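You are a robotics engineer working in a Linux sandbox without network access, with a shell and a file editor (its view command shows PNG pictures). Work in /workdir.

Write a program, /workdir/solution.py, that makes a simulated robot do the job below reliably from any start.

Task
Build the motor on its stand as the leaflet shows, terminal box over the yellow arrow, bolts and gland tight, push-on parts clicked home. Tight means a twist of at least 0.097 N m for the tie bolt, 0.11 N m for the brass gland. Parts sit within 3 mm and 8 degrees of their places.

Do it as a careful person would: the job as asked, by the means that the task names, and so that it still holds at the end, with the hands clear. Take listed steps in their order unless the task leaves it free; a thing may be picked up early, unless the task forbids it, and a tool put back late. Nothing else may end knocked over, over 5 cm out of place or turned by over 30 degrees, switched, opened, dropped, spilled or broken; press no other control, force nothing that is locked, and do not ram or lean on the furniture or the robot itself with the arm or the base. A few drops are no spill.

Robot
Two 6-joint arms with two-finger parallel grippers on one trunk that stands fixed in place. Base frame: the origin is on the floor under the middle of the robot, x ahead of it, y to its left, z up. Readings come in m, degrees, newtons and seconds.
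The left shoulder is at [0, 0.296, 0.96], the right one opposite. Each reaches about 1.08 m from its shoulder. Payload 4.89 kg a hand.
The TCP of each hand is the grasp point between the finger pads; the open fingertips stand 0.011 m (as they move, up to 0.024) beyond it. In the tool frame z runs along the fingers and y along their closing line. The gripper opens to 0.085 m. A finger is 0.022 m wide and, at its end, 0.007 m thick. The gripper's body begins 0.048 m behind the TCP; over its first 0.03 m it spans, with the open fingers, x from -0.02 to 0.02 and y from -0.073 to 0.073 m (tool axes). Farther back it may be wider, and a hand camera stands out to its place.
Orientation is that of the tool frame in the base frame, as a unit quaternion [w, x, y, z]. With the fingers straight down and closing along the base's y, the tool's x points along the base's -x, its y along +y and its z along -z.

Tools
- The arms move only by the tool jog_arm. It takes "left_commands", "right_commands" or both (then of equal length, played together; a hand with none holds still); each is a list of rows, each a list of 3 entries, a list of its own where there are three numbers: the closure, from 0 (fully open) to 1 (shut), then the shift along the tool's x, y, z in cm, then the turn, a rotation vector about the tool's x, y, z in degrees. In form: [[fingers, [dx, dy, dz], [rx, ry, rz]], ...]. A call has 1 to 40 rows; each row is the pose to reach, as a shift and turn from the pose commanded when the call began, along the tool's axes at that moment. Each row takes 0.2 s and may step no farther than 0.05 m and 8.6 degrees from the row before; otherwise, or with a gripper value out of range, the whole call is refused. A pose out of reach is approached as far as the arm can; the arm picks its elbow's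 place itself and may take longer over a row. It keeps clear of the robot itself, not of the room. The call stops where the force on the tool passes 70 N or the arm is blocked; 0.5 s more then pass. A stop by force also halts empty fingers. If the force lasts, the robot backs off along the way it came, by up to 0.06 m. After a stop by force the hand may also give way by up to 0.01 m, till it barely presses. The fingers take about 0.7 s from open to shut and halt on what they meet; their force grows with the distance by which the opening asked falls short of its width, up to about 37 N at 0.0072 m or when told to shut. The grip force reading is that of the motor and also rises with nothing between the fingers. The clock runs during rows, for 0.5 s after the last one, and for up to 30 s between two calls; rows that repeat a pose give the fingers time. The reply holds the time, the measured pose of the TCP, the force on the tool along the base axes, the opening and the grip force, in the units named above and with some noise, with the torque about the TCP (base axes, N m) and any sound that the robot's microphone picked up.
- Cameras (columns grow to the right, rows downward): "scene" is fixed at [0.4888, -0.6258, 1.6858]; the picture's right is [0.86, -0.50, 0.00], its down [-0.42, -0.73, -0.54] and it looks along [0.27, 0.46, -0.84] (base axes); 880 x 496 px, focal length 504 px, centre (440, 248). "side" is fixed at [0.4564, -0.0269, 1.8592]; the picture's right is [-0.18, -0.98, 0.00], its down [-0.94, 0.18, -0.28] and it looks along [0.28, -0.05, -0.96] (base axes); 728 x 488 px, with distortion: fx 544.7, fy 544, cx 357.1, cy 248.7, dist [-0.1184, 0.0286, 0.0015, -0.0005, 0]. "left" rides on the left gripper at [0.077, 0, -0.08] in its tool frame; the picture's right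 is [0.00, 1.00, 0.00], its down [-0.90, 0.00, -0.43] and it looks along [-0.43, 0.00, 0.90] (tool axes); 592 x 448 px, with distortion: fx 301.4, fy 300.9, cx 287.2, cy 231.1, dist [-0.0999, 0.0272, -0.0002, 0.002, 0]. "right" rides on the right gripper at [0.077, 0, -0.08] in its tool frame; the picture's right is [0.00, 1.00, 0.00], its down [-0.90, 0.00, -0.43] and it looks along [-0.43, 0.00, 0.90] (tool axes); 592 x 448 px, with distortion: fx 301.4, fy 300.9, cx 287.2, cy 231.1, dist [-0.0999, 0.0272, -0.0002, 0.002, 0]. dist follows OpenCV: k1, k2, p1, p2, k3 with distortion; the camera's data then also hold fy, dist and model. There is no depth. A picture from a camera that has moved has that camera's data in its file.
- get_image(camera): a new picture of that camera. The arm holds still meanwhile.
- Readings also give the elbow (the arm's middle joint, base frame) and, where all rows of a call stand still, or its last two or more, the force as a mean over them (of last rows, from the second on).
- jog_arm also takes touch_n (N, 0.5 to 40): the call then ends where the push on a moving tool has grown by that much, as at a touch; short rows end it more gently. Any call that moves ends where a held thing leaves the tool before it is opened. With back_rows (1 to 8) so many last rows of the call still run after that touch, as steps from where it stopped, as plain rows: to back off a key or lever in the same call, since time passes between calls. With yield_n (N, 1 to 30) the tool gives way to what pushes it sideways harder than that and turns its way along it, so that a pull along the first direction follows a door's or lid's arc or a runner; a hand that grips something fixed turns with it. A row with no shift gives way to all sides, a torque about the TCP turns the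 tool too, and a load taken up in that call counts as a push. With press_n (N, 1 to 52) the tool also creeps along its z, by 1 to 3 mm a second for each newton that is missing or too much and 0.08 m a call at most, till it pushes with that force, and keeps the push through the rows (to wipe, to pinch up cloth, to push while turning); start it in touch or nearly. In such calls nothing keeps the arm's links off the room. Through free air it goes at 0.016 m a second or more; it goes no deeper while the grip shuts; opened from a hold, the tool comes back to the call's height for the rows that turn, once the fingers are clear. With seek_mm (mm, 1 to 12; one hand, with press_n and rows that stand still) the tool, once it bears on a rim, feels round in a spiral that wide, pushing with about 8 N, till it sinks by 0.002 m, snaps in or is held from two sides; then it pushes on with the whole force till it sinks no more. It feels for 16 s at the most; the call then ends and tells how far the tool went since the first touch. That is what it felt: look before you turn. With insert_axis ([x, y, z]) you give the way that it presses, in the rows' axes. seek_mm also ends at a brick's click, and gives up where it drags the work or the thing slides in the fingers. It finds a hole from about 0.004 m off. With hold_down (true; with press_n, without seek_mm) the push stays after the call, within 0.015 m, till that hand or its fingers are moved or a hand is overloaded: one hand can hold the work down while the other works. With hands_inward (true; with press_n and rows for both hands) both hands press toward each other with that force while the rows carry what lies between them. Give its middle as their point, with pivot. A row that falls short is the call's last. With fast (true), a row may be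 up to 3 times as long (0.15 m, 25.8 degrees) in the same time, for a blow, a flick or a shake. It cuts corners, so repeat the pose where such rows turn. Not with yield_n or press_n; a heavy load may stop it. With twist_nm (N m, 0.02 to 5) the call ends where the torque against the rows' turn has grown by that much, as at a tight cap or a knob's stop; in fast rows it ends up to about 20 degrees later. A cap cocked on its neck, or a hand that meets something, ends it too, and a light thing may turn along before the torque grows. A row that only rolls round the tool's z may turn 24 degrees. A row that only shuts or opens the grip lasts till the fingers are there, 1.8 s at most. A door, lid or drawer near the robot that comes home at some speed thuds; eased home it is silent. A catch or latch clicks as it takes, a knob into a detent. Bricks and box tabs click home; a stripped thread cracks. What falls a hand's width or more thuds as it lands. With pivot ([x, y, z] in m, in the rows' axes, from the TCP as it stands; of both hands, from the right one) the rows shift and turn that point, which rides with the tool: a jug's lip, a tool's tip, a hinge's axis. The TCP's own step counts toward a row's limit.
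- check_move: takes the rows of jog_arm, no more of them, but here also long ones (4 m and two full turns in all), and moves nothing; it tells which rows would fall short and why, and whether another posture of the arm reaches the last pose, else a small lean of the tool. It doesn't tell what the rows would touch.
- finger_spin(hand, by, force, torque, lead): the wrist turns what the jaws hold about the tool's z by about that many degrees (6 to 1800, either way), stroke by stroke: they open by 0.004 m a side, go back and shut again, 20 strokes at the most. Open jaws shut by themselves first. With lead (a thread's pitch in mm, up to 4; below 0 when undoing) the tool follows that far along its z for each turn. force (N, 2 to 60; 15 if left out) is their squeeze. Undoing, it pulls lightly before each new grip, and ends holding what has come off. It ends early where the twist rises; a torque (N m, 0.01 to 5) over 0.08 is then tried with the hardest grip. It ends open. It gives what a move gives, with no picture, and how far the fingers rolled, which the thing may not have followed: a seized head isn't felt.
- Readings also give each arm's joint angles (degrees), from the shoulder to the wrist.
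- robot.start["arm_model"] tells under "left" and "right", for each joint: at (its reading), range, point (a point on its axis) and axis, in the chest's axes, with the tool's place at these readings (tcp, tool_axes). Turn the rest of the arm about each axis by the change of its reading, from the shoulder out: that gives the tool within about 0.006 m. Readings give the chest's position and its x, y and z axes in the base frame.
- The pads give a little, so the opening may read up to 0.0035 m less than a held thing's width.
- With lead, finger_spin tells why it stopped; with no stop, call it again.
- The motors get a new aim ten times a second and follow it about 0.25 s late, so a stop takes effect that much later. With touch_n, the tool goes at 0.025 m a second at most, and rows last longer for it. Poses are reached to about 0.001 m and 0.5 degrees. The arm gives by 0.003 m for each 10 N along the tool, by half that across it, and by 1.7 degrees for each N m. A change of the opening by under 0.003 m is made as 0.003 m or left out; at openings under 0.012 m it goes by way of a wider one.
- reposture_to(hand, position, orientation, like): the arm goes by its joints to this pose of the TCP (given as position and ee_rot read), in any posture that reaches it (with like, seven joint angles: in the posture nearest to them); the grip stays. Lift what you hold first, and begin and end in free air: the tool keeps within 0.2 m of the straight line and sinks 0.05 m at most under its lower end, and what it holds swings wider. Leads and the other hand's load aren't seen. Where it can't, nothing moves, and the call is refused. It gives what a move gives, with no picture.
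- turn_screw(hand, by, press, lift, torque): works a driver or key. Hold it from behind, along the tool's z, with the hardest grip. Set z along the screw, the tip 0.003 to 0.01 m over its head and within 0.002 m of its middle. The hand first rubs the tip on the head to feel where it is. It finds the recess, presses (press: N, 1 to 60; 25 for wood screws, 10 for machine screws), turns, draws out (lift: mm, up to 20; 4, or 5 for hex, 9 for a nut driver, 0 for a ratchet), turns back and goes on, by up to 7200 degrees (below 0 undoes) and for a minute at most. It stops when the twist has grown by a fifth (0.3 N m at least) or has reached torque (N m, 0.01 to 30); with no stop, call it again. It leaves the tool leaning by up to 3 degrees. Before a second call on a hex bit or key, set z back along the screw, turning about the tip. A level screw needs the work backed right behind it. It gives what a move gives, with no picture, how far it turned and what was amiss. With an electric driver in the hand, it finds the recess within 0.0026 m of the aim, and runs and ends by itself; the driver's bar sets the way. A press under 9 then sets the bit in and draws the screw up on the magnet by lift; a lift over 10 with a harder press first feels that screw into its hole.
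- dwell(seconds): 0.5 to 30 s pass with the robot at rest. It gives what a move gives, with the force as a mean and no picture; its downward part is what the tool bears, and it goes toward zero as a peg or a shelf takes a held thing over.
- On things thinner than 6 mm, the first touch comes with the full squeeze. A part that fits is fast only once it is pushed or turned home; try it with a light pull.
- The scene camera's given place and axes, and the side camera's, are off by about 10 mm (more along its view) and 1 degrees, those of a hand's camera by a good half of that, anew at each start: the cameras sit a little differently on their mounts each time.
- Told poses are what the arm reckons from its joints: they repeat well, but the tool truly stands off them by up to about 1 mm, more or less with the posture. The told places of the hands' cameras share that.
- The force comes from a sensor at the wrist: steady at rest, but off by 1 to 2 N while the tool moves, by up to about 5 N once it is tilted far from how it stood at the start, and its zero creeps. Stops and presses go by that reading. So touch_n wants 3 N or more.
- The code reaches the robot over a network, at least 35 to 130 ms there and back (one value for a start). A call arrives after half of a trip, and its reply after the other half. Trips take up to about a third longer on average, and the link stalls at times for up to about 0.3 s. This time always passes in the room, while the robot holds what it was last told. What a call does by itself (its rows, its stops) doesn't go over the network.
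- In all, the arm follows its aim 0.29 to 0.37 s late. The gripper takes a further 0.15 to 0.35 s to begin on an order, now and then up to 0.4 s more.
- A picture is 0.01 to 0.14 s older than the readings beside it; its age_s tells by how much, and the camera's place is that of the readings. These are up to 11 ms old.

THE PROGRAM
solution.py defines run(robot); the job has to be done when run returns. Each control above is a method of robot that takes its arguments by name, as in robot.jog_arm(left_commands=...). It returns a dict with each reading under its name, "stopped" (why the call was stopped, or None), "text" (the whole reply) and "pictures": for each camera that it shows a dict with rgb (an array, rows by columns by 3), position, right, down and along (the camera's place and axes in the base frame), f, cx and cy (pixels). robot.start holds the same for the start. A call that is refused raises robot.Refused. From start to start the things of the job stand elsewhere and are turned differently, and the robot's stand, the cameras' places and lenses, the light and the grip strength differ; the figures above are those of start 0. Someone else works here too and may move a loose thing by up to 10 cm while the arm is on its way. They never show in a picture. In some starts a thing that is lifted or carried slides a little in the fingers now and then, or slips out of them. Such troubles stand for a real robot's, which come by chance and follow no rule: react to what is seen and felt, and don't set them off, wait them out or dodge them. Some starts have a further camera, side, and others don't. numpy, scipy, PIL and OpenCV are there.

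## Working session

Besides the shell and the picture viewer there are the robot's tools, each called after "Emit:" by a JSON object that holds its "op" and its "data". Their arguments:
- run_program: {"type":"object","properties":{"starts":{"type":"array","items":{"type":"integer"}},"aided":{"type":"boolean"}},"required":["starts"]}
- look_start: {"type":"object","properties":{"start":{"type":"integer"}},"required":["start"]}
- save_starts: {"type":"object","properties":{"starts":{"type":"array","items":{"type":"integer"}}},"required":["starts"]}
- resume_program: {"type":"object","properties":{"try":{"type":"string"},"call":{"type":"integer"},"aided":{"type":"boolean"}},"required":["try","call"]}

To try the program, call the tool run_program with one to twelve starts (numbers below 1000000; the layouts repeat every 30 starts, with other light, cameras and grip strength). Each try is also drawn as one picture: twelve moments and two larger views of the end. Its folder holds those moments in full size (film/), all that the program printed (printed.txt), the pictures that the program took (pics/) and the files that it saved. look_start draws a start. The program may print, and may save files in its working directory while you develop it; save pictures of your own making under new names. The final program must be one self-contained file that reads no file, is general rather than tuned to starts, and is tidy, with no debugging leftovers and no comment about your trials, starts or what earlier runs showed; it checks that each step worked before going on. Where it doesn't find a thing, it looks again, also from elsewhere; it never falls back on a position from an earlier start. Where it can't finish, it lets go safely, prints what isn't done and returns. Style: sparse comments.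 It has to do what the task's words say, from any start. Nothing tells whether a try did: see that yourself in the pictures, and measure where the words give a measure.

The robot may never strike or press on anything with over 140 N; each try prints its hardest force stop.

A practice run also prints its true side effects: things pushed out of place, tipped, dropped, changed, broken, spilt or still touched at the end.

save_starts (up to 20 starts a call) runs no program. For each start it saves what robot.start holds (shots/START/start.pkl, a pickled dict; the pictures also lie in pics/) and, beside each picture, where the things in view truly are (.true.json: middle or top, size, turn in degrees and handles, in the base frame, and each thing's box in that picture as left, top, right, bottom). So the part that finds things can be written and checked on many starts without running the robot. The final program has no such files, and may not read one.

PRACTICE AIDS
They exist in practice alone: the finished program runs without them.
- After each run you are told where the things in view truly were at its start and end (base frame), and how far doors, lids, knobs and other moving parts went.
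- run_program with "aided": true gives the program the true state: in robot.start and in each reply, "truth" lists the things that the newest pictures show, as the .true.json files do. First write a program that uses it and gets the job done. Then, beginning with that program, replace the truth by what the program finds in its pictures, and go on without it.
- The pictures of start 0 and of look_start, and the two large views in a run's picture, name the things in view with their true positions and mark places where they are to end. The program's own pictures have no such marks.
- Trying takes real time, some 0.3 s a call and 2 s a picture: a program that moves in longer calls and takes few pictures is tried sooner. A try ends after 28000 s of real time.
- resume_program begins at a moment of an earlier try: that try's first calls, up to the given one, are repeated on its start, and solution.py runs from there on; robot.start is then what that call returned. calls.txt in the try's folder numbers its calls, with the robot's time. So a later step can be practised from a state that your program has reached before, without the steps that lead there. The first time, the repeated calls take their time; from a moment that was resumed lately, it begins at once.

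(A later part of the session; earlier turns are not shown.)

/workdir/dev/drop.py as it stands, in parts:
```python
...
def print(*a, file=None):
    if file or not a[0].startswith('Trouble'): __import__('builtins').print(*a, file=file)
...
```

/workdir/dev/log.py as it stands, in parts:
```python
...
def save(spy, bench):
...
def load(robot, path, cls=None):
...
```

Emit:
{"op": "run_program", "data": {"starts": [1141,1144,1149,1150,1152,1154,1156,1157,1160,1162,1163,1166]}}

```text
start 1141: the program ran to its end; ended at 3480 s after 1731 calls; force stops 0; side effects: none; picture: runs/046_start1141/film.png
truly, at the start (base frame, m): motor flange middle [0.672, 0.12, 0.735], turned 76.0 degrees; stator frame middle [0.958, 0.301, 0.765], turned 74.0 degrees; rear shield middle [0.728, 0.35, 0.738], turned -23.0 degrees; small rotor middle [0.954, -0.21, 0.813], turned 19.0 degrees; sealed bearing middle [0.685, -0.06, 0.752], turned -90.0 degrees; sealed bearing middle [0.685, -0.12, 0.752], turned -90.0 degrees; preload washer middle [0.685, -0.18, 0.749], turned -90.0 degrees; shaft seal middle [0.685, -0.235, 0.751], turned -90.0 degrees; motor capacitor middle [1.046, -0.192, 0.753], turned 134.0 degrees; terminal block middle [0.632, -0.052, 0.742], turned -94.0 degrees; tie bolt middle [0.87, -0.14, 0.784], turned -90.0 degrees; tie bolt middle [0.87, -0.188, 0.784], turned -90.0 degrees; tie bolt middle [0.87, -0.236, 0.784], turned -90.0 degrees; tie bolt middle [0.87, -0.284, 0.784], turned -90.0 degrees; brass gland middle [0.921, -0.357, 0.735], turned -92.0 degrees; terminal box lid middle [0.805, 0.008, 0.742], turned 55.0 degrees
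truly, at the end (base frame, m): motor flange middle [0.82, 0.1, 0.77], turned 90.0 degrees; stator frame middle [0.798, 0.119, 0.808], turned -90.0 degrees; rear shield middle [0.82, 0.1, 0.856], turned 0.0 degrees; small rotor middle [0.82, 0.1, 0.825], turned 47.0 degrees; sealed bearing middle [0.82, 0.1, 0.778], turned -75.0 degrees; sealed bearing middle [0.82, 0.1, 0.853], turned -45.0 degrees; preload washer middle [0.82, 0.1, 0.86], turned -75.0 degrees; shaft seal middle [0.82, 0.1, 0.873], turned -59.0 degrees; motor capacitor middle [0.82, 0.174, 0.804], turned 74.0 degrees; terminal block middle [0.739, 0.101, 0.811], turned -90.0 degrees; tie bolt middle [0.855, 0.065, 0.819], turned -71.0 degrees; tie bolt middle [0.785, 0.136, 0.819], turned 179.0 degrees; tie bolt middle [0.856, 0.135, 0.819], turned -132.0 degrees; tie bolt middle [0.784, 0.065, 0.819], turned -128.0 degrees; brass gland middle [0.739, 0.059, 0.828], turned 149.0 degrees; terminal box lid middle [0.739, 0.101, 0.823], turned 90.0 degrees
The motor is built.

start 1144: the program ran to its end; ended at 4156 s after 2040 calls; force stops 0; side effects: none; picture: runs/046_start1144/film.png
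truly, at the start (base frame, m): motor flange middle [0.726, 0.199, 0.735], turned 127.0 degrees; stator frame middle [0.948, 0.147, 0.765], turned -5.0 degrees; rear shield middle [0.685, 0.39, 0.738], turned -132.0 degrees; small rotor middle [0.698, -0.009, 0.813], turned -180.0 degrees; sealed bearing middle [0.694, -0.155, 0.752], turned -90.0 degrees; sealed bearing middle [0.695, -0.215, 0.752], turned -90.0 degrees; preload washer middle [0.695, -0.275, 0.749], turned -90.0 degrees; shaft seal middle [0.695, -0.33, 0.751], turned -90.0 degrees; motor capacitor middle [0.967, -0.485, 0.753], turned 173.0 degrees; terminal block middle [0.677, -0.462, 0.742], turned 159.0 degrees; tie bolt middle [0.88, -0.234, 0.784], turned -90.0 degrees; tie bolt middle [0.88, -0.282, 0.784], turned -90.0 degrees; tie bolt middle [0.88, -0.33, 0.784], turned -90.0 degrees; tie bolt middle [0.881, -0.378, 0.784], turned -90.0 degrees; brass gland middle [0.647, -0.281, 0.738], turned -96.0 degrees; terminal box lid middle [1.01, -0.304, 0.736], turned -48.0 degrees
truly, at the end (base frame, m): motor flange middle [0.82, 0.0, 0.77], turned 90.0 degrees; stator frame middle [0.798, 0.019, 0.808], turned -90.0 degrees; rear shield middle [0.82, 0.0, 0.856], turned 180.0 degrees; small rotor middle [0.82, 0.0, 0.825], turned -136.0 degrees; sealed bearing middle [0.82, 0.0, 0.778], turned -86.0 degrees; sealed bearing middle [0.82, 0.0, 0.853], turned -51.0 degrees; preload washer middle [0.82, 0.0, 0.86], turned -66.0 degrees; shaft seal middle [0.657, 0.102, 0.729], turned -7.0 degrees; motor capacitor middle [0.82, 0.074, 0.804], turned -81.0 degrees; terminal block middle [0.739, 0.0, 0.811], turned 90.0 degrees; tie bolt middle [0.855, -0.036, 0.819], turned -136.0 degrees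; tie bolt middle [0.785, 0.035, 0.819], turned -124.0 degrees; tie bolt middle [0.856, 0.035, 0.819], turned -118.0 degrees; tie bolt middle [0.785, -0.035, 0.819], turned -70.0 degrees; brass gland middle [0.739, -0.042, 0.828], turned -31.0 degrees; terminal box lid middle [0.739, 0.0, 0.823], turned -90.0 degrees
Trouble: the rotor sits badly in the fingers.
Trouble: the first bolt slipped out of the fingers.
Trouble: the gland slipped out of the fingers.
Trouble: the gland sits badly in the fingers.
Trouble: the seal slipped out of the fingers.
Trouble: the seal is not in its place.
Trouble: the seal sits badly in the fingers.
Trouble: the seal is not in its place.
Trouble: the seal sits badly in the fingers.
Trouble: the seal sits badly in the fingers.
Trouble: the seal is not in its place.
Trouble: the seal sits badly in the fingers.
Stopped, as the seal sits badly in the fingers. Not done: seal, fan, collar, cowl.

start 1149: the program ran to its end; ended at 3447 s after 1732 calls; force stops 0; side effects: none; picture: runs/046_start1149/film.png
truly, at the start (base frame, m): motor flange middle [0.734, 0.299, 0.735], turned -150.0 degrees; stator frame middle [0.912, 0.304, 0.765], turned 6.0 degrees; rear shield middle [0.669, 0.531, 0.738], turned -126.0 degrees; small rotor middle [0.911, 0.135, 0.813], turned 100.0 degrees; sealed bearing middle [0.682, -0.06, 0.752], turned -87.0 degrees; sealed bearing middle [0.685, -0.12, 0.752], turned -87.0 degrees; preload washer middle [0.688, -0.18, 0.749], turned -87.0 degrees; shaft seal middle [0.691, -0.235, 0.751], turned -87.0 degrees; motor capacitor middle [0.962, 0.031, 0.753], turned -58.0 degrees; terminal block middle [0.659, 0.079, 0.742], turned -21.0 degrees; tie bolt middle [0.871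, -0.13, 0.784], turned -87.0 degrees; tie bolt middle [0.873, -0.178, 0.784], turned -87.0 degrees; tie bolt middle [0.876, -0.226, 0.784], turned -87.0 degrees; tie bolt middle [0.878, -0.274, 0.784], turned -87.0 degrees; brass gland middle [0.955, -0.232, 0.735], turned 5.0 degrees; terminal box lid middle [0.737, 0.004, 0.741], turned 55.0 degrees
truly, at the end (base frame, m): motor flange middle [0.82, 0.1, 0.77], turned 179.0 degrees; stator frame middle [0.798, 0.119, 0.808], turned -91.0 degrees; rear shield middle [0.82, 0.1, 0.856], turned 179.0 degrees; small rotor middle [0.82, 0.1, 0.825], turned 99.0 degrees; sealed bearing middle [0.82, 0.1, 0.778], turned -76.0 degrees; sealed bearing middle [0.82, 0.1, 0.853], turned -74.0 degrees; preload washer middle [0.82, 0.1, 0.86], turned -75.0 degrees; shaft seal middle [0.821, 0.1, 0.873], turned -61.0 degrees; motor capacitor middle [0.821, 0.174, 0.804], turned -89.0 degrees; terminal block middle [0.739, 0.101, 0.811], turned -91.0 degrees; tie bolt middle [0.855, 0.064, 0.819], turned -77.0 degrees; tie bolt middle [0.785, 0.136, 0.819], turned -126.0 degrees; tie bolt middle [0.856, 0.135, 0.819], turned -137.0 degrees; tie bolt middle [0.784, 0.065, 0.819], turned -74.0 degrees; brass gland middle [0.738, 0.059, 0.828], turned 149.0 degrees; terminal box lid middle [0.739, 0.101, 0.823], turned 90.0 degrees
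The motor is built.

start 1150: the program ran to its end; ended at 3988 s after 2007 calls; force stops 0; side effects: none; picture: runs/046_start1150/film.png
truly, at the start (base frame, m): motor flange middle [0.669, 0.178, 0.735], turned -97.0 degrees; stator frame middle [0.954, 0.302, 0.765], turned -25.0 degrees; rear shield middle [0.744, 0.397, 0.738], turned -25.0 degrees; small rotor middle [0.749, -0.081, 0.757], turned 132.0 degrees; sealed bearing middle [0.685, 0.04, 0.752], turned -90.0 degrees; sealed bearing middle [0.685, -0.02, 0.752], turned -90.0 degrees; preload washer middle [0.685, -0.08, 0.749], turned -90.0 degrees; shaft seal middle [0.685, -0.135, 0.751], turned -90.0 degrees; motor capacitor middle [0.626, -0.174, 0.753], turned -50.0 degrees; terminal block middle [0.749, 0.036, 0.752], turned 93.0 degrees; tie bolt middle [0.87, -0.04, 0.784], turned -90.0 degrees; tie bolt middle [0.87, -0.088, 0.784], turned -90.0 degrees; tie bolt middle [0.87, -0.136, 0.784], turned -90.0 degrees; tie bolt middle [0.87, -0.184, 0.784], turned -90.0 degrees; brass gland middle [0.673, -0.281, 0.735], turned 118.0 degrees; terminal box lid middle [0.974, 0.07, 0.736], turned -74.0 degrees
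truly, at the end (base frame, m): motor flange middle [0.82, 0.2, 0.77], turned -91.0 degrees; stator frame middle [0.798, 0.219, 0.808], turned -91.0 degrees; rear shield middle [0.82, 0.199, 0.856], turned -1.0 degrees; small rotor middle [0.82, 0.2, 0.825], turned 100.0 degrees; sealed bearing middle [0.82, 0.2, 0.778], turned -76.0 degrees; sealed bearing middle [0.82, 0.2, 0.853], turned -62.0 degrees; preload washer middle [0.82, 0.199, 0.86], turned -59.0 degrees; shaft seal middle [0.82, 0.2, 0.873], turned -88.0 degrees; motor capacitor middle [0.821, 0.274, 0.804], turned -110.0 degrees; terminal block middle [0.739, 0.2, 0.811], turned 89.0 degrees; tie bolt middle [0.855, 0.164, 0.819], turned -132.0 degrees; tie bolt middle [0.785, 0.236, 0.819], turned -122.0 degrees; tie bolt middle [0.856, 0.235, 0.819], turned 168.0 degrees; tie bolt middle [0.784, 0.165, 0.819], turned -131.0 degrees; brass gland middle [0.739, 0.158, 0.828], turned 149.0 degrees; terminal box lid middle [0.739, 0.2, 0.823], turned -90.0 degrees
Trouble: the block slipped out of the fingers.
Trouble: the block slipped out of the fingers.
Trouble: the seal sits badly in the fingers.
Trouble: the seal is not in its place.
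Trouble: the seal sits badly in the fingers.
Trouble: the seal is not in its place.
The motor is built.

start 1152: the program ran to its end; ended at 3975 s after 1951 calls; force stops 0; side effects: none; picture: runs/046_start1152/film.png
truly, at the start (base frame, m): motor flange middle [0.689, 0.236, 0.735], turned -33.0 degrees; stator frame middle [0.883, 0.298, 0.765], turned 77.0 degrees; rear shield middle [0.74, 0.562, 0.738], turned 30.0 degrees; small rotor middle [0.912, 0.143, 0.813], turned -140.0 degrees; sealed bearing middle [0.674, -0.049, 0.752], turned -90.0 degrees; sealed bearing middle [0.675, -0.109, 0.752], turned -90.0 degrees; preload washer middle [0.675, -0.169, 0.749], turned -90.0 degrees; shaft seal middle [0.675, -0.224, 0.751], turned -90.0 degrees; motor capacitor middle [0.936, -0.166, 0.753], turned -164.0 degrees; terminal block middle [0.681, 0.098, 0.742], turned -80.0 degrees; tie bolt middle [0.86, -0.128, 0.784], turned -90.0 degrees; tie bolt middle [0.86, -0.176, 0.784], turned -90.0 degrees; tie bolt middle [0.861, -0.224, 0.784], turned -90.0 degrees; tie bolt middle [0.861, -0.272, 0.784], turned -90.0 degrees; brass gland middle [0.625, -0.253, 0.735], turned 25.0 degrees; terminal box lid middle [0.824, -0.381, 0.736], turned 65.0 degrees
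truly, at the end (base frame, m): motor flange middle [0.82, 0.1, 0.77], turned -1.0 degrees; stator frame middle [0.798, 0.119, 0.808], turned -91.0 degrees; rear shield middle [0.82, 0.1, 0.856], turned -1.0 degrees; small rotor middle [0.82, 0.1, 0.825], turned -170.0 degrees; sealed bearing middle [0.82, 0.1, 0.778], turned -74.0 degrees; sealed bearing middle [0.82, 0.1, 0.853], turned -71.0 degrees; preload washer middle [0.821, 0.1, 0.86], turned -71.0 degrees; shaft seal middle [0.821, 0.099, 0.873], turned -60.0 degrees; motor capacitor middle [0.821, 0.174, 0.804], turned 135.0 degrees; terminal block middle [0.739, 0.101, 0.811], turned -91.0 degrees; tie bolt middle [0.855, 0.064, 0.819], turned -138.0 degrees; tie bolt middle [0.785, 0.135, 0.819], turned 180.0 degrees; tie bolt middle [0.856, 0.135, 0.819], turned -136.0 degrees; tie bolt middle [0.784, 0.065, 0.819], turned -127.0 degrees; brass gland middle [0.739, 0.059, 0.828], turned 151.0 degrees; terminal box lid middle [0.739, 0.101, 0.823], turned 89.0 degrees
Trouble: the rotor slipped out of the fingers.
The motor is built.

start 1154: the program ran to its end; ended at 3918 s after 1897 calls; force stops 0; side effects: none; picture: runs/046_start1154/film.png
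truly, at the start (base frame, m): motor flange middle [0.788, 0.313, 0.735], turned -92.0 degrees; stator frame middle [0.993, 0.344, 0.765], turned 174.0 degrees; rear shield middle [0.759, 0.497, 0.738], turned 151.0 degrees; small rotor middle [0.769, -0.031, 0.757], turned -167.0 degrees; sealed bearing middle [0.706, -0.012, 0.752], turned -85.0 degrees; sealed bearing middle [0.711, -0.072, 0.752], turned -85.0 degrees; preload washer middle [0.716, -0.132, 0.749], turned -85.0 degrees; shaft seal middle [0.72, -0.187, 0.751], turned -85.0 degrees; motor capacitor middle [1.008, 0.001, 0.753], turned -31.0 degrees; terminal block middle [1.054, 0.069, 0.742], turned 146.0 degrees; tie bolt middle [0.897, -0.076, 0.784], turned -85.0 degrees; tie bolt middle [0.901, -0.124, 0.784], turned -85.0 degrees; tie bolt middle [0.905, -0.172, 0.784], turned -85.0 degrees; tie bolt middle [0.909, -0.22, 0.784], turned -85.0 degrees; brass gland middle [0.81, -0.184, 0.745], turned -116.0 degrees; terminal box lid middle [0.719, 0.103, 0.736], turned -69.0 degrees
truly, at the end (base frame, m): motor flange middle [0.87, 0.15, 0.77], turned -91.0 degrees; stator frame middle [0.848, 0.169, 0.808], turned -91.0 degrees; rear shield middle [0.87, 0.15, 0.856], turned 89.0 degrees; small rotor middle [0.87, 0.15, 0.825], turned -176.0 degrees; sealed bearing middle [0.87, 0.15, 0.778], turned -76.0 degrees; sealed bearing middle [0.87, 0.15, 0.853], turned -71.0 degrees; preload washer middle [0.87, 0.149, 0.86], turned -56.0 degrees; shaft seal middle [0.871, 0.15, 0.873], turned -28.0 degrees; motor capacitor middle [0.871, 0.224, 0.804], turned -102.0 degrees; terminal block middle [0.789, 0.151, 0.811], turned 89.0 degrees; tie bolt middle [0.905, 0.114, 0.819], turned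 -136.0 degrees; tie bolt middle [0.835, 0.186, 0.819], turned -122.0 degrees; tie bolt middle [0.906, 0.185, 0.819], turned 162.0 degrees; tie bolt middle [0.834, 0.115, 0.819], turned -136.0 degrees; brass gland middle [0.788, 0.109, 0.828], turned 150.0 degrees; terminal box lid middle [0.789, 0.151, 0.823], turned -90.0 degrees
The motor is built.

start 1156: the program ran to its end; ended at 3634 s after 1856 calls; force stops 0; side effects: none; picture: runs/046_start1156/film.png
truly, at the start (base frame, m): motor flange middle [0.714, 0.311, 0.735], turned -79.0 degrees; stator frame middle [0.935, 0.304, 0.765], turned 6.0 degrees; rear shield middle [0.72, 0.489, 0.738], turned -140.0 degrees; small rotor middle [0.701, 0.123, 0.813], turned -158.0 degrees; sealed bearing middle [0.653, -0.094, 0.752], turned -90.0 degrees; sealed bearing middle [0.654, -0.154, 0.752], turned -90.0 degrees; preload washer middle [0.654, -0.214, 0.749], turned -90.0 degrees; shaft seal middle [0.655, -0.269, 0.751], turned -90.0 degrees; motor capacitor middle [1.022, 0.048, 0.753], turned -59.0 degrees; terminal block middle [0.8, -0.07, 0.752], turned 177.0 degrees; tie bolt middle [0.839, -0.173, 0.784], turned -90.0 degrees; tie bolt middle [0.839, -0.221, 0.784], turned -90.0 degrees; tie bolt middle [0.84, -0.269, 0.784], turned -90.0 degrees; tie bolt middle [0.84, -0.317, 0.784], turned -90.0 degrees; brass gland middle [0.785, -0.279, 0.745], turned 56.0 degrees; terminal box lid middle [0.881, -0.089, 0.742], turned -179.0 degrees
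truly, at the end (base frame, m): motor flange middle [0.82, 0.1, 0.77], turned -91.0 degrees; stator frame middle [0.798, 0.119, 0.808], turned -91.0 degrees; rear shield middle [0.82, 0.099, 0.856], turned 179.0 degrees; small rotor middle [0.82, 0.1, 0.825], turned -162.0 degrees; sealed bearing middle [0.82, 0.1, 0.778], turned -76.0 degrees; sealed bearing middle [0.82, 0.1, 0.853], turned -77.0 degrees; preload washer middle [0.82, 0.1, 0.86], turned -60.0 degrees; shaft seal middle [0.82, 0.1, 0.873], turned -60.0 degrees; motor capacitor middle [0.82, 0.174, 0.804], turned -90.0 degrees; terminal block middle [0.739, 0.1, 0.811], turned -91.0 degrees; tie bolt middle [0.855, 0.064, 0.819], turned -79.0 degrees; tie bolt middle [0.785, 0.136, 0.819], turned 171.0 degrees; tie bolt middle [0.856, 0.135, 0.819], turned -139.0 degrees; tie bolt middle [0.784, 0.065, 0.819], turned -77.0 degrees; brass gland middle [0.739, 0.059, 0.828], turned 151.0 degrees; terminal box lid middle [0.739, 0.101, 0.823], turned -90.0 degrees
The motor is built.

start 1157: the program ran to its end; ended at 3574 s after 1803 calls; force stops 0; side effects: none; picture: runs/046_start1157/film.png
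truly, at the start (base frame, m): motor flange middle [0.73, 0.379, 0.735], turned 180.0 degrees; stator frame middle [0.921, 0.374, 0.765], turned -158.0 degrees; rear shield middle [0.722, 0.547, 0.738], turned 30.0 degrees; small rotor middle [0.657, 0.133, 0.813], turned -43.0 degrees; sealed bearing middle [0.658, 0.019, 0.752], turned -90.0 degrees; sealed bearing middle [0.658, -0.041, 0.752], turned -90.0 degrees; preload washer middle [0.658, -0.101, 0.749], turned -90.0 degrees; shaft seal middle [0.658, -0.156, 0.751], turned -90.0 degrees; motor capacitor middle [0.717, -0.312, 0.753], turned 3.0 degrees; terminal block middle [0.777, -0.18, 0.752], turned -67.0 degrees; tie bolt middle [0.843, -0.06, 0.784], turned -90.0 degrees; tie bolt middle [0.843, -0.108, 0.784], turned -90.0 degrees; tie bolt middle [0.843, -0.156, 0.784], turned -90.0 degrees; tie bolt middle [0.843, -0.204, 0.784], turned -90.0 degrees; brass gland middle [0.805, -0.112, 0.745], turned -62.0 degrees; terminal box lid middle [0.922, 0.006, 0.736], turned 168.0 degrees
truly, at the end (base frame, m): motor flange middle [0.82, 0.149, 0.77], turned 180.0 degrees; stator frame middle [0.798, 0.168, 0.808], turned -90.0 degrees; rear shield middle [0.82, 0.149, 0.856], turned 0.0 degrees; small rotor middle [0.82, 0.149, 0.825], turned -45.0 degrees; sealed bearing middle [0.82, 0.15, 0.778], turned -75.0 degrees; sealed bearing middle [0.82, 0.149, 0.853], turned -68.0 degrees; preload washer middle [0.82, 0.15, 0.86], turned -65.0 degrees; shaft seal middle [0.821, 0.149, 0.873], turned -72.0 degrees; motor capacitor middle [0.82, 0.223, 0.804], turned -41.0 degrees; terminal block middle [0.739, 0.149, 0.811], turned -90.0 degrees; tie bolt middle [0.855, 0.114, 0.819], turned -135.0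 degrees; tie bolt middle [0.785, 0.185, 0.819], turned -119.0 degrees; tie bolt middle [0.855, 0.185, 0.819], turned 169.0 degrees; tie bolt middle [0.785, 0.114, 0.819], turned -129.0 degrees; brass gland middle [0.739, 0.107, 0.828], turned 150.0 degrees; terminal box lid middle [0.739, 0.149, 0.823], turned 90.0 degrees
The motor is built.

start 1160: the program ran to its end; ended at 3782 s after 1843 calls; force stops 0; side effects: none; picture: runs/046_start1160/film.png
truly, at the start (base frame, m): motor flange middle [0.698, 0.207, 0.735], turned 166.0 degrees; stator frame middle [0.87, 0.307, 0.765], turned 95.0 degrees; rear shield middle [0.691, 0.425, 0.738], turned -133.0 degrees; small rotor middle [0.944, -0.059, 0.813], turned 33.0 degrees; sealed bearing middle [0.665, -0.106, 0.752], turned -88.0 degrees; sealed bearing middle [0.667, -0.166, 0.752], turned -88.0 degrees; preload washer middle [0.67, -0.226, 0.749], turned -88.0 degrees; shaft seal middle [0.672, -0.281, 0.751], turned -88.0 degrees; motor capacitor middle [0.683, -0.45, 0.753], turned 111.0 degrees; terminal block middle [0.941, -0.373, 0.742], turned 9.0 degrees; tie bolt middle [0.853, -0.179, 0.784], turned -88.0 degrees; tie bolt middle [0.855, -0.227, 0.784], turned -88.0 degrees; tie bolt middle [0.857, -0.275, 0.784], turned -88.0 degrees; tie bolt middle [0.859, -0.323, 0.784], turned -88.0 degrees; brass gland middle [0.756, -0.233, 0.745], turned 29.0 degrees; terminal box lid middle [1.015, -0.157, 0.736], turned 116.0 degrees
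truly, at the end (base frame, m): motor flange middle [0.82, 0.05, 0.77], turned 180.0 degrees; stator frame middle [0.798, 0.069, 0.808], turned -91.0 degrees; rear shield middle [0.82, 0.05, 0.856], turned 179.0 degrees; small rotor middle [0.82, 0.05, 0.825], turned 46.0 degrees; sealed bearing middle [0.82, 0.05, 0.778], turned -76.0 degrees; sealed bearing middle [0.82, 0.05, 0.853], turned -68.0 degrees; preload washer middle [0.82, 0.05, 0.86], turned -56.0 degrees; shaft seal middle [0.821, 0.05, 0.873], turned -58.0 degrees; motor capacitor middle [0.821, 0.124, 0.804], turned 96.0 degrees; terminal block middle [0.739, 0.051, 0.811], turned 90.0 degrees; tie bolt middle [0.855, 0.014, 0.819], turned 161.0 degrees; tie bolt middle [0.785, 0.086, 0.819], turned -128.0 degrees; tie bolt middle [0.856, 0.085, 0.819], turned -78.0 degrees; tie bolt middle [0.784, 0.015, 0.819], turned -75.0 degrees; brass gland middle [0.739, 0.009, 0.828], turned 150.0 degrees; terminal box lid middle [0.739, 0.051, 0.823], turned 89.0 degrees
Trouble: the block slipped out of the fingers.
Trouble: the gland slipped out of the fingers.
The motor is built.

start 1162: the program ran to its end; ended at 3787 s after 1799 calls; force stops 0; side effects: none; picture: runs/046_start1162/film.png
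truly, at the start (base frame, m): motor flange middle [0.721, 0.395, 0.735], turned 168.0 degrees; stator frame middle [0.958, 0.339, 0.765], turned -20.0 degrees; rear shield middle [0.717, 0.645, 0.738], turned -109.0 degrees; small rotor middle [0.683, 0.117, 0.747], turned -143.0 degrees; sealed bearing middle [0.684, 0.039, 0.752], turned -91.0 degrees; sealed bearing middle [0.685, -0.02, 0.752], turned -90.0 degrees; preload washer middle [0.685, -0.08, 0.749], turned -90.0 degrees; shaft seal middle [0.685, -0.135, 0.751], turned -90.0 degrees; motor capacitor middle [0.818, -0.098, 0.763], turned -118.0 degrees; terminal block middle [0.618, -0.141, 0.742], turned -112.0 degrees; tie bolt middle [0.87, -0.04, 0.784], turned -90.0 degrees; tie bolt middle [0.87, -0.088, 0.784], turned -90.0 degrees; tie bolt middle [0.87, -0.136, 0.784], turned -90.0 degrees; tie bolt middle [0.87, -0.184, 0.784], turned -90.0 degrees; brass gland middle [0.614, -0.254, 0.735], turned -150.0 degrees; terminal box lid middle [0.734, 0.248, 0.743], turned 154.0 degrees
truly, at the end (base frame, m): motor flange middle [0.82, 0.2, 0.77], turned 179.0 degrees; stator frame middle [0.798, 0.219, 0.808], turned -91.0 degrees; rear shield middle [0.82, 0.2, 0.856], turned 179.0 degrees; small rotor middle [0.82, 0.2, 0.825], turned -55.0 degrees; sealed bearing middle [0.82, 0.2, 0.778], turned -76.0 degrees; sealed bearing middle [0.82, 0.2, 0.853], turned -61.0 degrees; preload washer middle [0.82, 0.2, 0.86], turned -58.0 degrees; shaft seal middle [0.821, 0.2, 0.873], turned -14.0 degrees; motor capacitor middle [0.821, 0.274, 0.804], turned -179.0 degrees; terminal block middle [0.739, 0.201, 0.811], turned -91.0 degrees; tie bolt middle [0.855, 0.164, 0.819], turned -138.0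 degrees; tie bolt middle [0.785, 0.235, 0.819], turned -120.0 degrees; tie bolt middle [0.856, 0.235, 0.819], turned 163.0 degrees; tie bolt middle [0.784, 0.165, 0.819], turned -136.0 degrees; brass gland middle [0.738, 0.159, 0.828], turned 150.0 degrees; terminal box lid middle [0.739, 0.201, 0.823], turned 89.0 degrees
Trouble: the fingers did not close on the shield.
The motor is built.

start 1163: the program ran to its end; ended at 3727 s after 1807 calls; force stops 0; side effects: none; picture: runs/046_start1163/film.png
truly, at the start (base frame, m): motor flange middle [0.71, 0.274, 0.735], turned -36.0 degrees; stator frame middle [0.97, 0.262, 0.765], turned -173.0 degrees; rear shield middle [0.682, 0.513, 0.738], turned 43.0 degrees; small rotor middle [0.805, -0.383, 0.813], turned -103.0 degrees; sealed bearing middle [0.701, -0.054, 0.752], turned -89.0 degrees; sealed bearing middle [0.702, -0.114, 0.752], turned -89.0 degrees; preload washer middle [0.703, -0.174, 0.749], turned -89.0 degrees; shaft seal middle [0.703, -0.229, 0.751], turned -89.0 degrees; motor capacitor middle [0.853, 0.173, 0.763], turned 72.0 degrees; terminal block middle [0.996, -0.049, 0.742], turned 129.0 degrees; tie bolt middle [0.887, -0.131, 0.784], turned -89.0 degrees; tie bolt middle [0.888, -0.179, 0.784], turned -89.0 degrees; tie bolt middle [0.888, -0.227, 0.784], turned -89.0 degrees; tie bolt middle [0.889, -0.275, 0.784], turned -89.0 degrees; brass gland middle [0.919, -0.347, 0.735], turned -105.0 degrees; terminal box lid middle [0.659, 0.022, 0.736], turned 91.0 degrees
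truly, at the end (base frame, m): motor flange middle [0.82, 0.1, 0.77], turned -90.0 degrees; stator frame middle [0.798, 0.119, 0.808], turned -90.0 degrees; rear shield middle [0.82, 0.099, 0.856], turned 0.0 degrees; small rotor middle [0.82, 0.099, 0.825], turned -73.0 degrees; sealed bearing middle [0.82, 0.1, 0.778], turned -76.0 degrees; sealed bearing middle [0.82, 0.099, 0.853], turned -74.0 degrees; preload washer middle [0.82, 0.099, 0.86], turned -71.0 degrees; shaft seal middle [0.821, 0.099, 0.873], turned -73.0 degrees; motor capacitor middle [0.821, 0.174, 0.804], turned 7.0 degrees; terminal block middle [0.739, 0.1, 0.811], turned 89.0 degrees; tie bolt middle [0.855, 0.064, 0.819], turned -19.0 degrees; tie bolt middle [0.785, 0.135, 0.819], turned 179.0 degrees; tie bolt middle [0.856, 0.135, 0.819], turned -136.0 degrees; tie bolt middle [0.784, 0.065, 0.819], turned -161.0 degrees; brass gland middle [0.739, 0.058, 0.828], turned 149.0 degrees; terminal box lid middle [0.739, 0.1, 0.823], turned 89.0 degrees
Trouble: the capacitor slipped out of the fingers.
The motor is built.

start 1166: the program ran to its end; ended at 3891 s after 1952 calls; force stops 0; side effects: none; picture: runs/046_start1166/film.png
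truly, at the start (base frame, m): motor flange middle [0.744, 0.273, 0.735], turned 13.0 degrees; stator frame middle [1.018, 0.239, 0.765], turned -5.0 degrees; rear shield middle [0.708, 0.458, 0.738], turned 81.0 degrees; small rotor middle [0.972, -0.304, 0.813], turned 7.0 degrees; sealed bearing middle [0.735, -0.11, 0.752], turned -90.0 degrees; sealed bearing middle [0.735, -0.17, 0.752], turned -90.0 degrees; preload washer middle [0.735, -0.23, 0.749], turned -90.0 degrees; shaft seal middle [0.735, -0.285, 0.751], turned -90.0 degrees; motor capacitor middle [0.9, 0.187, 0.753], turned -69.0 degrees; terminal block middle [0.743, -0.356, 0.752], turned 108.0 degrees; tie bolt middle [0.92, -0.19, 0.784], turned -90.0 degrees; tie bolt middle [0.92, -0.238, 0.784], turned -90.0 degrees; tie bolt middle [0.92, -0.286, 0.784], turned -90.0 degrees; tie bolt middle [0.92, -0.334, 0.784], turned -90.0 degrees; brass gland middle [0.677, -0.277, 0.735], turned -113.0 degrees; terminal box lid middle [0.803, -0.309, 0.746], turned -50.0 degrees
truly, at the end (base frame, m): motor flange middle [0.87, 0.05, 0.77], turned 0.0 degrees; stator frame middle [0.848, 0.069, 0.808], turned -90.0 degrees; rear shield middle [0.87, 0.05, 0.856], turned 90.0 degrees; small rotor middle [0.87, 0.05, 0.825], turned 38.0 degrees; sealed bearing middle [0.87, 0.05, 0.778], turned -130.0 degrees; sealed bearing middle [0.87, 0.05, 0.853], turned -72.0 degrees; preload washer middle [0.87, 0.05, 0.86], turned -57.0 degrees; shaft seal middle [0.87, 0.05, 0.873], turned -90.0 degrees; motor capacitor middle [0.871, 0.124, 0.804], turned -128.0 degrees; terminal block middle [0.789, 0.05, 0.811], turned 89.0 degrees; tie bolt middle [0.905, 0.014, 0.819], turned -134.0 degrees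; tie bolt middle [0.835, 0.085, 0.819], turned -120.0 degrees; tie bolt middle [0.906, 0.085, 0.819], turned -132.0 degrees; tie bolt middle [0.834, 0.015, 0.819], turned -70.0 degrees; brass gland middle [0.789, 0.008, 0.828], turned 150.0 degrees; terminal box lid middle [0.789, 0.05, 0.823], turned -90.0 degrees
Trouble: the bearing slipped out of the fingers.
Trouble: the bearing slipped out of the fingers.
Trouble: the shield slipped out of the fingers.
The motor is built.
```

```bash
cd /workdir; cat > tmp/pl.py <<'E'
import glob,json,os,sys
import numpy as np
from PIL import Image, ImageDraw
run=glob.glob(f'/workdir/runs/*{sys.argv[1]}')[-1]
num=lambda f:int(os.path.basename(f).split('_')[0])
fs=sorted(glob.glob(run+'/pics/*.png'),key=num)
if sys.argv[2]=='list':
    for f in fs:
        if num(f)>=int(sys.argv[3]) and num(f)<=int(sys.argv[4]):
            j=json.load(open(f[:-4]+'.json')); print(os.path.basename(f)[:-4], (np.array(j['position'])*1000).round().astype(int), np.round(j['along'],2)+0.0)
else:
    box=tuple(map(int,sys.argv[2].split(','))); w,h=box[2]-box[0],box[3]-box[1]; s=float(sys.argv[3]); w,h=int(w*s),int(h*s)
    ks=list(map(int,sys.argv[4:])); cols=max(1,1800//w)
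    W=Image.new('RGB',(min(cols,len(ks))*w,-(-len(ks)//cols)*h))
    for i,k in enumerate(ks):
        f=[f for f in fs if num(f)==k][0]
        im=Image.open(f).convert('RGB').crop(box).resize((w,h),Image.LANCZOS); ImageDraw.Draw(im).text((5,5),os.path.basename(f),fill='red'); W.paste(im,((i%cols)*w,(i//cols)*h))
    W.save('/workdir/tmp/a.png')
E
python tmp/pl.py 046_start1144 list 1790 2100
```

```text
1794_right [ 936 -354  953] [ 0.49  0.43 -0.76]
1796_right [ 908 -393  889] [ 0.49  0.43 -0.76]
1803_right [ 930 -376  847] [ 0.48  0.43 -0.76]
1805_right [ 701    1 1025] [ 0.64  0.   -0.77]
1807_right [632   0 952] [ 0.64  0.01 -0.77]
1817_right [585   1 945] [ 0.65  0.01 -0.76]
1819_right [675   0 993] [ 0.65  0.01 -0.76]
1832_right [ 673 -330  971] [ 0.43  0.01 -0.9 ]
1834_right [ 596 -330  928] [ 0.43  0.   -0.9 ]
1841_right [ 618 -330  877] [ 0.43  0.   -0.9 ]
1845_right [ 792  -12 1063] [-0.06 -0.37 -0.93]
1848_right [ 701  -95 1058] [ 0.44 -0.01 -0.9 ]
1851_right [ 790 -182 1062] [-0.05  0.37 -0.93]
1853_right [ 750 -162  961] [ 0.41  0.11 -0.9 ]
1855_right [ 675 -182  918] [ 0.41  0.11 -0.9 ]
1866_right [ 697 -178  866] [ 0.42  0.11 -0.9 ]
1868_right [ 763  -27 1054] [ 0.42  0.11 -0.9 ]
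1870_right [ 745  -20 1044] [ 0.42  0.11 -0.9 ]
1879_right [ 704  -29 1025] [ 0.42  0.11 -0.9 ]
1881_right [ 762  -23 1047] [ 0.42  0.11 -0.9 ]
1884_right [ 830   68 1054] [-0.06 -0.38 -0.92]
1887_right [ 743    2 1050] [ 0.43  0.   -0.9 ]
1890_right [ 828  -67 1054] [-0.05  0.37 -0.93]
1894_left [ 684   -1 1006] [ 0.58  0.   -0.82]
1896_left [ 777   -1 1046] [ 0.58 -0.01 -0.81]
1898_left [ 824   62 1057] [-0.05 -0.37 -0.93]
1901_left [ 750   -2 1053] [ 0.43  0.01 -0.9 ]
1904_left [ 828  -60 1057] [-0.06  0.37 -0.93]
1907_left [ 827   72 1124] [-0.08 -0.65 -0.75]
1910_left [ 835  135 1059] [-0.07 -0.66 -0.74]
1917_left [ 747   21 1037] [ 0.42 -0.11 -0.9 ]
1925_left [588 119 945] [ 0.64 -0.18 -0.74]
1927_left [529 135 881] [ 0.64 -0.18 -0.74]
1938_left [583 123 855] [ 0.42 -0.12 -0.9 ]
1941_left [ 759   34 1058] [ 0.39 -0.12 -0.91]
1943_left [ 748   21 1049] [ 0.4  -0.11 -0.91]
1952_left [ 716   29 1031] [ 0.39 -0.12 -0.91]
1954_left [ 760   31 1051] [ 0.39 -0.12 -0.91]
1956_left [ 824   63 1057] [-0.06 -0.37 -0.93]
1959_left [ 749   -2 1053] [ 0.44  0.   -0.9 ]
1962_left [ 826  -60 1057] [-0.05  0.37 -0.93]
1964_left [ 684   -2 1007] [ 0.58  0.01 -0.82]
1966_left [ 776    0 1045] [ 0.58  0.   -0.81]
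1968_left [ 824   63 1057] [-0.05 -0.37 -0.93]
1972_left [ 749    0 1053] [ 0.43 -0.01 -0.9 ]
1975_left [ 827  -60 1057] [-0.06  0.37 -0.93]
1979_right [ 756   -8 1124] [ 0.56  0.14 -0.81]
1981_right [ 696  -29 1068] [ 0.57  0.14 -0.81]
1988_right [ 709    4 1002] [ 0.73  0.02 -0.68]
1990_right [ 763  -29 1053] [ 0.41  0.12 -0.9 ]
1992_right [ 746  -20 1042] [ 0.41  0.12 -0.9 ]
1998_right [ 745  -21 1012] [ 0.42  0.12 -0.9 ]
2007_right [595  87 945] [ 0.6   0.16 -0.79]
2009_right [532  68 884] [ 0.59  0.17 -0.79]
2020_right [581  83 851] [ 0.47  0.1  -0.88]
2028_right [642  88 952] [ 0.3  0.3 -0.9]
2030_right [587  32 907] [ 0.3   0.31 -0.9 ]
2041_right [601  46 858] [ 0.3   0.3  -0.91]
2044_right [ 758  -30 1057] [ 0.41  0.11 -0.9 ]
2046_right [ 748  -20 1045] [ 0.41  0.11 -0.91]
2054_right [ 707  -30 1028] [ 0.4   0.11 -0.91]
2056_right [ 760  -26 1047] [ 0.4   0.11 -0.91]
2059_right [ 829   68 1054] [-0.05 -0.38 -0.92]
2061_right [ 743    2 1050] [ 0.43  0.01 -0.9 ]
2064_right [ 828  -67 1053] [-0.05  0.38 -0.93]
2069_left [ 683   -2 1006] [ 0.58  0.   -0.81]
2071_left [ 778   -1 1046] [ 0.58  0.   -0.81]
2073_left [ 823   63 1057] [-0.05 -0.37 -0.93]
2076_left [ 750   -2 1053] [ 0.43  0.   -0.9 ]
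2079_left [ 827  -60 1056] [-0.06  0.37 -0.93]
2082_left [ 803   80 1121] [ 0.14 -0.68 -0.72]
2084_left [ 793  137 1054] [ 0.13 -0.68 -0.72]
2091_left [ 766   56 1038] [ 0.31 -0.3  -0.9 ]
2093_left [ 760   30 1053] [ 0.41 -0.11 -0.91]
2095_left [ 748   20 1043] [ 0.41 -0.11 -0.91]
```

```bash
cd /workdir && python tmp/pl.py 046_start1144 170,130,410,370 1.25 1841 1855 1866 1868 1870 1879 1881 1884 1887 1890 1894 1896 1907 1910 1917 1927 1938 1941 1943 1952 1954 1959 1979 1981
```

```text
(no output)
```

View /workdir/tmp/a.png

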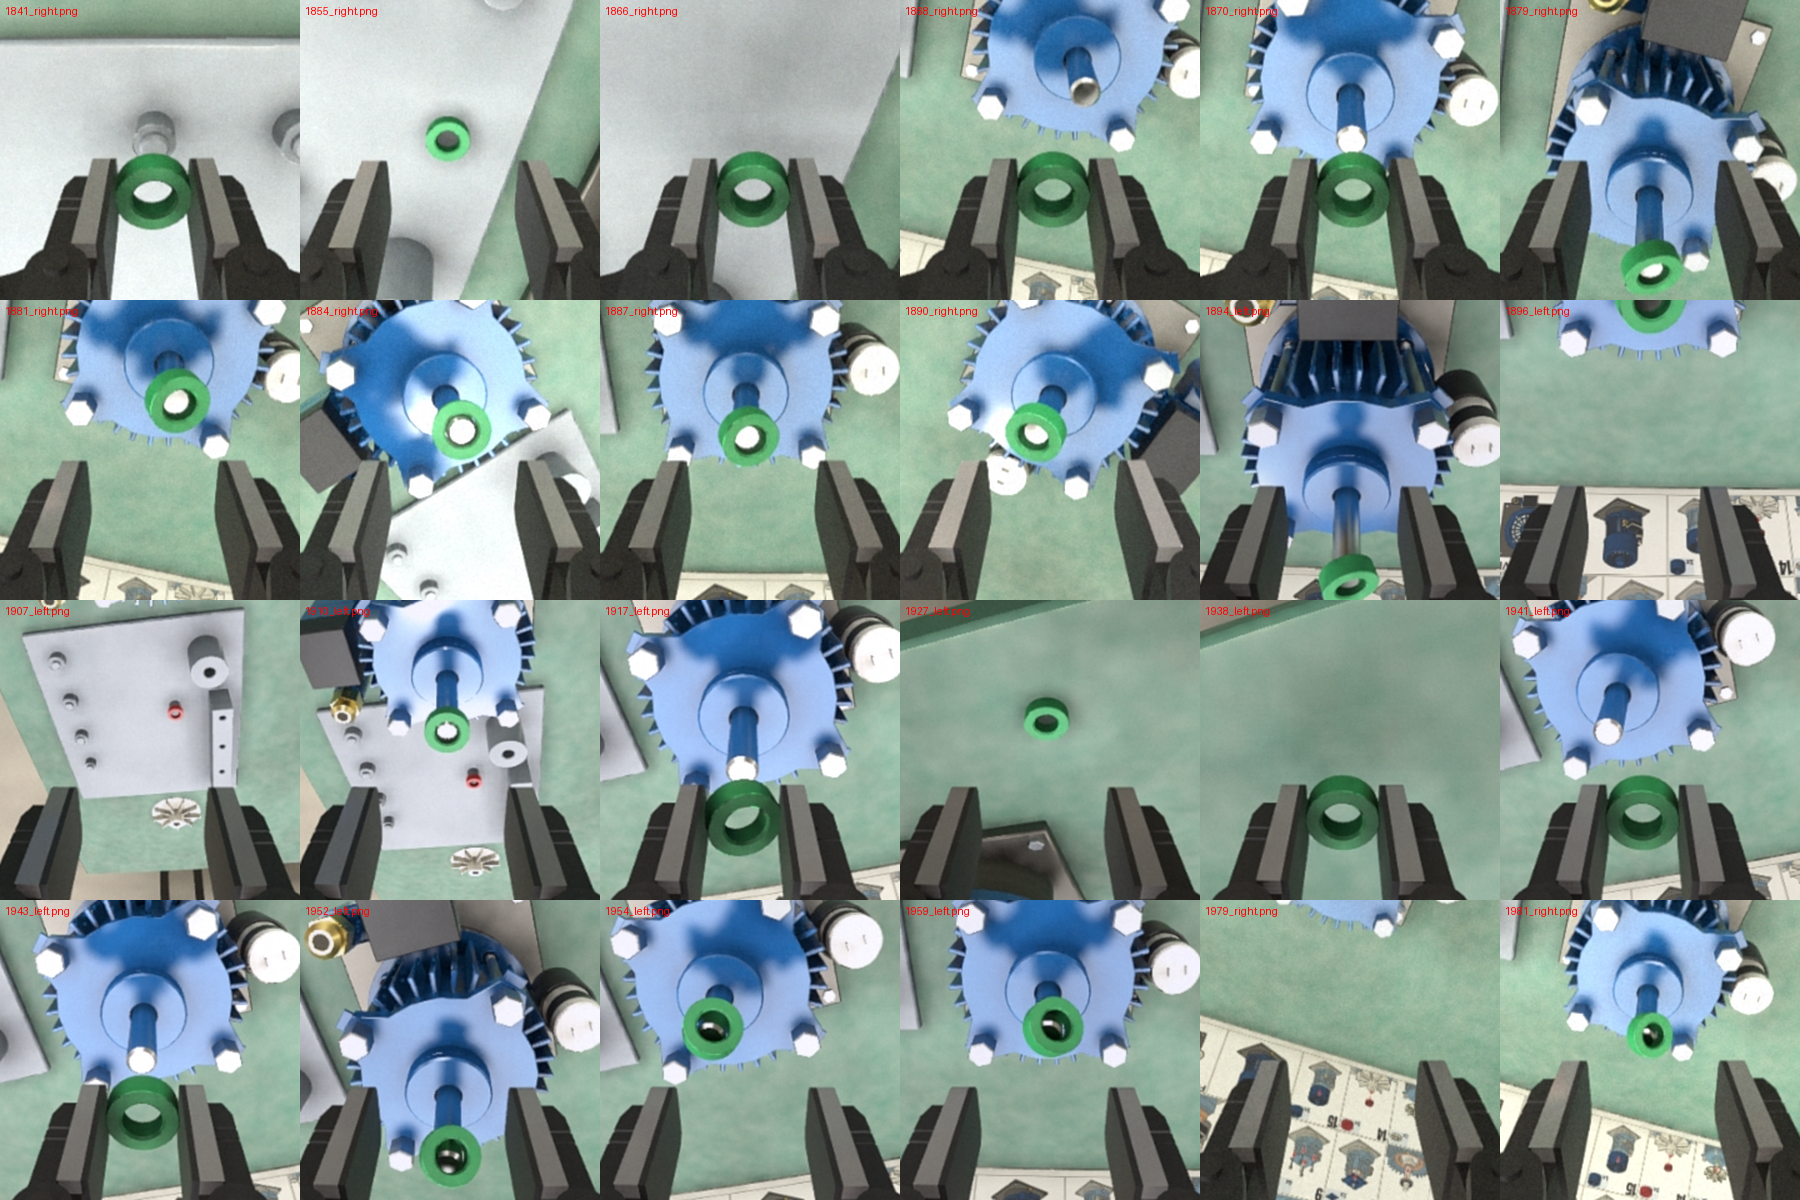

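```bash
cd /workdir && python tmp/pl.py 046_start1150 list 1780 2000 | head -70; grep -l "seal" runs/0[34]*/printed.txt | head -20
```

```text
1781_left [608 -95 919] [ 0.38 -0.22 -0.9 ]
1789_left [620 -98 877] [ 0.37 -0.22 -0.9 ]
1797_left [641 125 944] [ 0.41 -0.12 -0.9 ]
1799_left [566 145 900] [ 0.41 -0.12 -0.9 ]
1810_left [569 148 856] [ 0.41 -0.12 -0.9 ]
1813_left [ 812  201 1072] [ 0.33 -0.01 -0.94]
1815_left [ 749  200 1060] [ 0.34 -0.01 -0.94]
1824_left [ 727  200 1047] [ 0.34 -0.01 -0.94]
1826_left [ 822  199 1040] [ 0.34 -0.01 -0.94]
1828_left [ 821  256 1045] [-0.05 -0.37 -0.93]
1830_left [ 755  198 1042] [ 0.43  0.   -0.9 ]
1833_left [ 826  144 1046] [-0.06  0.37 -0.93]
1835_left [690 196 997] [ 0.58  0.   -0.82]
1837_left [ 783  197 1036] [ 0.58  0.   -0.81]
1840_left [ 821  256 1046] [-0.05 -0.37 -0.93]
1843_left [ 755  197 1042] [ 0.43  0.   -0.9 ]
1846_left [ 826  144 1045] [-0.06  0.37 -0.93]
1850_left [ 802  275 1054] [-0.05 -0.37 -0.93]
1852_left [ 733  198 1051] [ 0.43  0.   -0.9 ]
1855_left [ 807  126 1054] [-0.06  0.37 -0.93]
1858_left [ 712  289 1050] [ 0.57 -0.59 -0.57]
1860_left [680 323 973] [ 0.57 -0.6  -0.57]
1872_left [711 296 944] [ 0.57 -0.6  -0.57]
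1881_left [768 297 987] [-0.22  0.   -0.97]
1883_left [678 297 939] [-0.22  0.   -0.98]
1894_left [654 299 889] [-0.22  0.01 -0.98]
1897_left [763 200 957] [ 0.97 -0.01 -0.23]
1899_left [694 200 946] [ 0.97 -0.01 -0.23]
1908_left [644 199 897] [ 0.97 -0.01 -0.23]
1910_left [688 198 973] [ 0.97 -0.01 -0.23]
1913_left [ 822  256 1045] [-0.06 -0.37 -0.93]
1916_left [ 754  197 1042] [ 0.43  0.   -0.9 ]
1919_left [ 826  143 1048] [-0.06  0.37 -0.93]
1922_left [690 196 997] [ 0.58  0.   -0.82]
1925_left [ 784  196 1036] [ 0.58  0.   -0.81]
1927_left [ 821  257 1045] [-0.06 -0.38 -0.93]
1930_left [ 755  196 1042] [ 0.43  0.   -0.9 ]
1933_left [ 826  143 1045] [-0.06  0.38 -0.92]
1936_left [ 798  271 1110] [ 0.17 -0.69 -0.71]
1938_left [ 786  327 1044] [ 0.16 -0.68 -0.71]
1945_left [ 802  305 1006] [ 0.11 -0.7  -0.7 ]
1947_left [ 813  198 1052] [ 0.43  0.   -0.9 ]
1949_left [ 742  200 1042] [ 0.44 -0.01 -0.9 ]
1961_left [ 712  196 1017] [ 0.43  0.   -0.9 ]
1963_left [ 811  195 1039] [ 0.43  0.   -0.9 ]
1966_right [ 902 -207  944] [ 0.71  0.19 -0.68]
1968_right [ 848 -222  874] [ 0.71  0.2  -0.67]
1975_right [ 881 -209  840] [ 0.71  0.19 -0.68]
1977_right [ 736  123 1040] [ 0.51  0.52 -0.69]
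1979_right [ 744  122 1030] [ 0.52  0.51 -0.69]
1990_right [710  83 998] [ 0.52  0.51 -0.69]
1992_right [ 738  118 1054] [ 0.52  0.51 -0.69]
runs/031_start100/printed.txt
runs/031_start104/printed.txt
runs/033_start1004/printed.txt
runs/033_start1015/printed.txt
runs/034_start1026/printed.txt
runs/035_start1033/printed.txt
runs/035_start1038/printed.txt
runs/039_start1056/printed.txt
runs/039_start1057/printed.txt
runs/039_start1068/printed.txt
runs/045_start1131/printed.txt
runs/046_start1144/printed.txt
runs/046_start1150/printed.txt
```

```bash
cd /workdir && cat dev/short.py; ls dev; grep -l "TROUBLE the seal" runs/*/log.txt; cat tmp/ed.py; cat nt.sh
```

```text
class Enough(BaseException): pass
STOP_AFTER, MAX_TROUBLES = 3, 3
_note, _troubles = note, []
def note(*a, **k):
    _note(*a, **k)
    if a[0] == 'TROUBLE': _troubles.append(1)
    if a[0] == 'DONE' and a[1] >= STOP_AFTER or len(_troubles) >= MAX_TROUBLES: raise Enough
_run = run
def run(robot):
    try: _run(robot)
    except Enough: print('enough')
base.py
drag.py
drop.py
e1.py
e2.py
e3.py
kin.py
log.py
r.py
seal.py
short.py
strip.py
stuck.py
survey.py
runs/027_start144/log.txt
runs/028_start151/log.txt
runs/028_start153/log.txt
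runs/028_start157/log.txt
runs/028_start162/log.txt
runs/028_start163/log.txt
runs/029_start168/log.txt
runs/029_start171/log.txt
runs/029_start173/log.txt
runs/030_start180/log.txt
runs/031_start100/log.txt
runs/031_start104/log.txt
runs/033_start1004/log.txt
runs/034_start1026/log.txt
def edit(path,*pairs):
    p='/workdir/src/'+path if not path.startswith('dev') else '/workdir/'+path
    import glob; p=glob.glob(p+'*')[0]; s=open(p).read()
    for pair in pairs:
        if len(pair)==2:
            assert s.count(pair[0])==1,(s.count(pair[0]),pair[0]); s=s.replace(*pair)
        else:
            assert s.count(pair[0])==1,(s.count(pair[0]),pair[0]); i=s.index(pair[0]); j=s.index(pair[1],i+1) if pair[1] else len(s); s=s[:i]+pair[2]+s[j:]
    open(p,'w').write(s)
#!/bin/bash
# notes of the newest run of a start: nt.sh START [regex] [width]
grep -E "${2:-#|heard}" $(ls -d /workdir/runs/*_start$1 | tail -1)/log.txt | grep -v '# saved' | sed -E 's/  +/ /g; s/jog_arm //; s/, .insert_axis.: \[[^]]*\]//; s/ true \[[^]]*\]//; s/\[ /[/g; s/ \]/]/g; s/^ # //; s/est-true/e/' | cut -c1-${3:-200}
```

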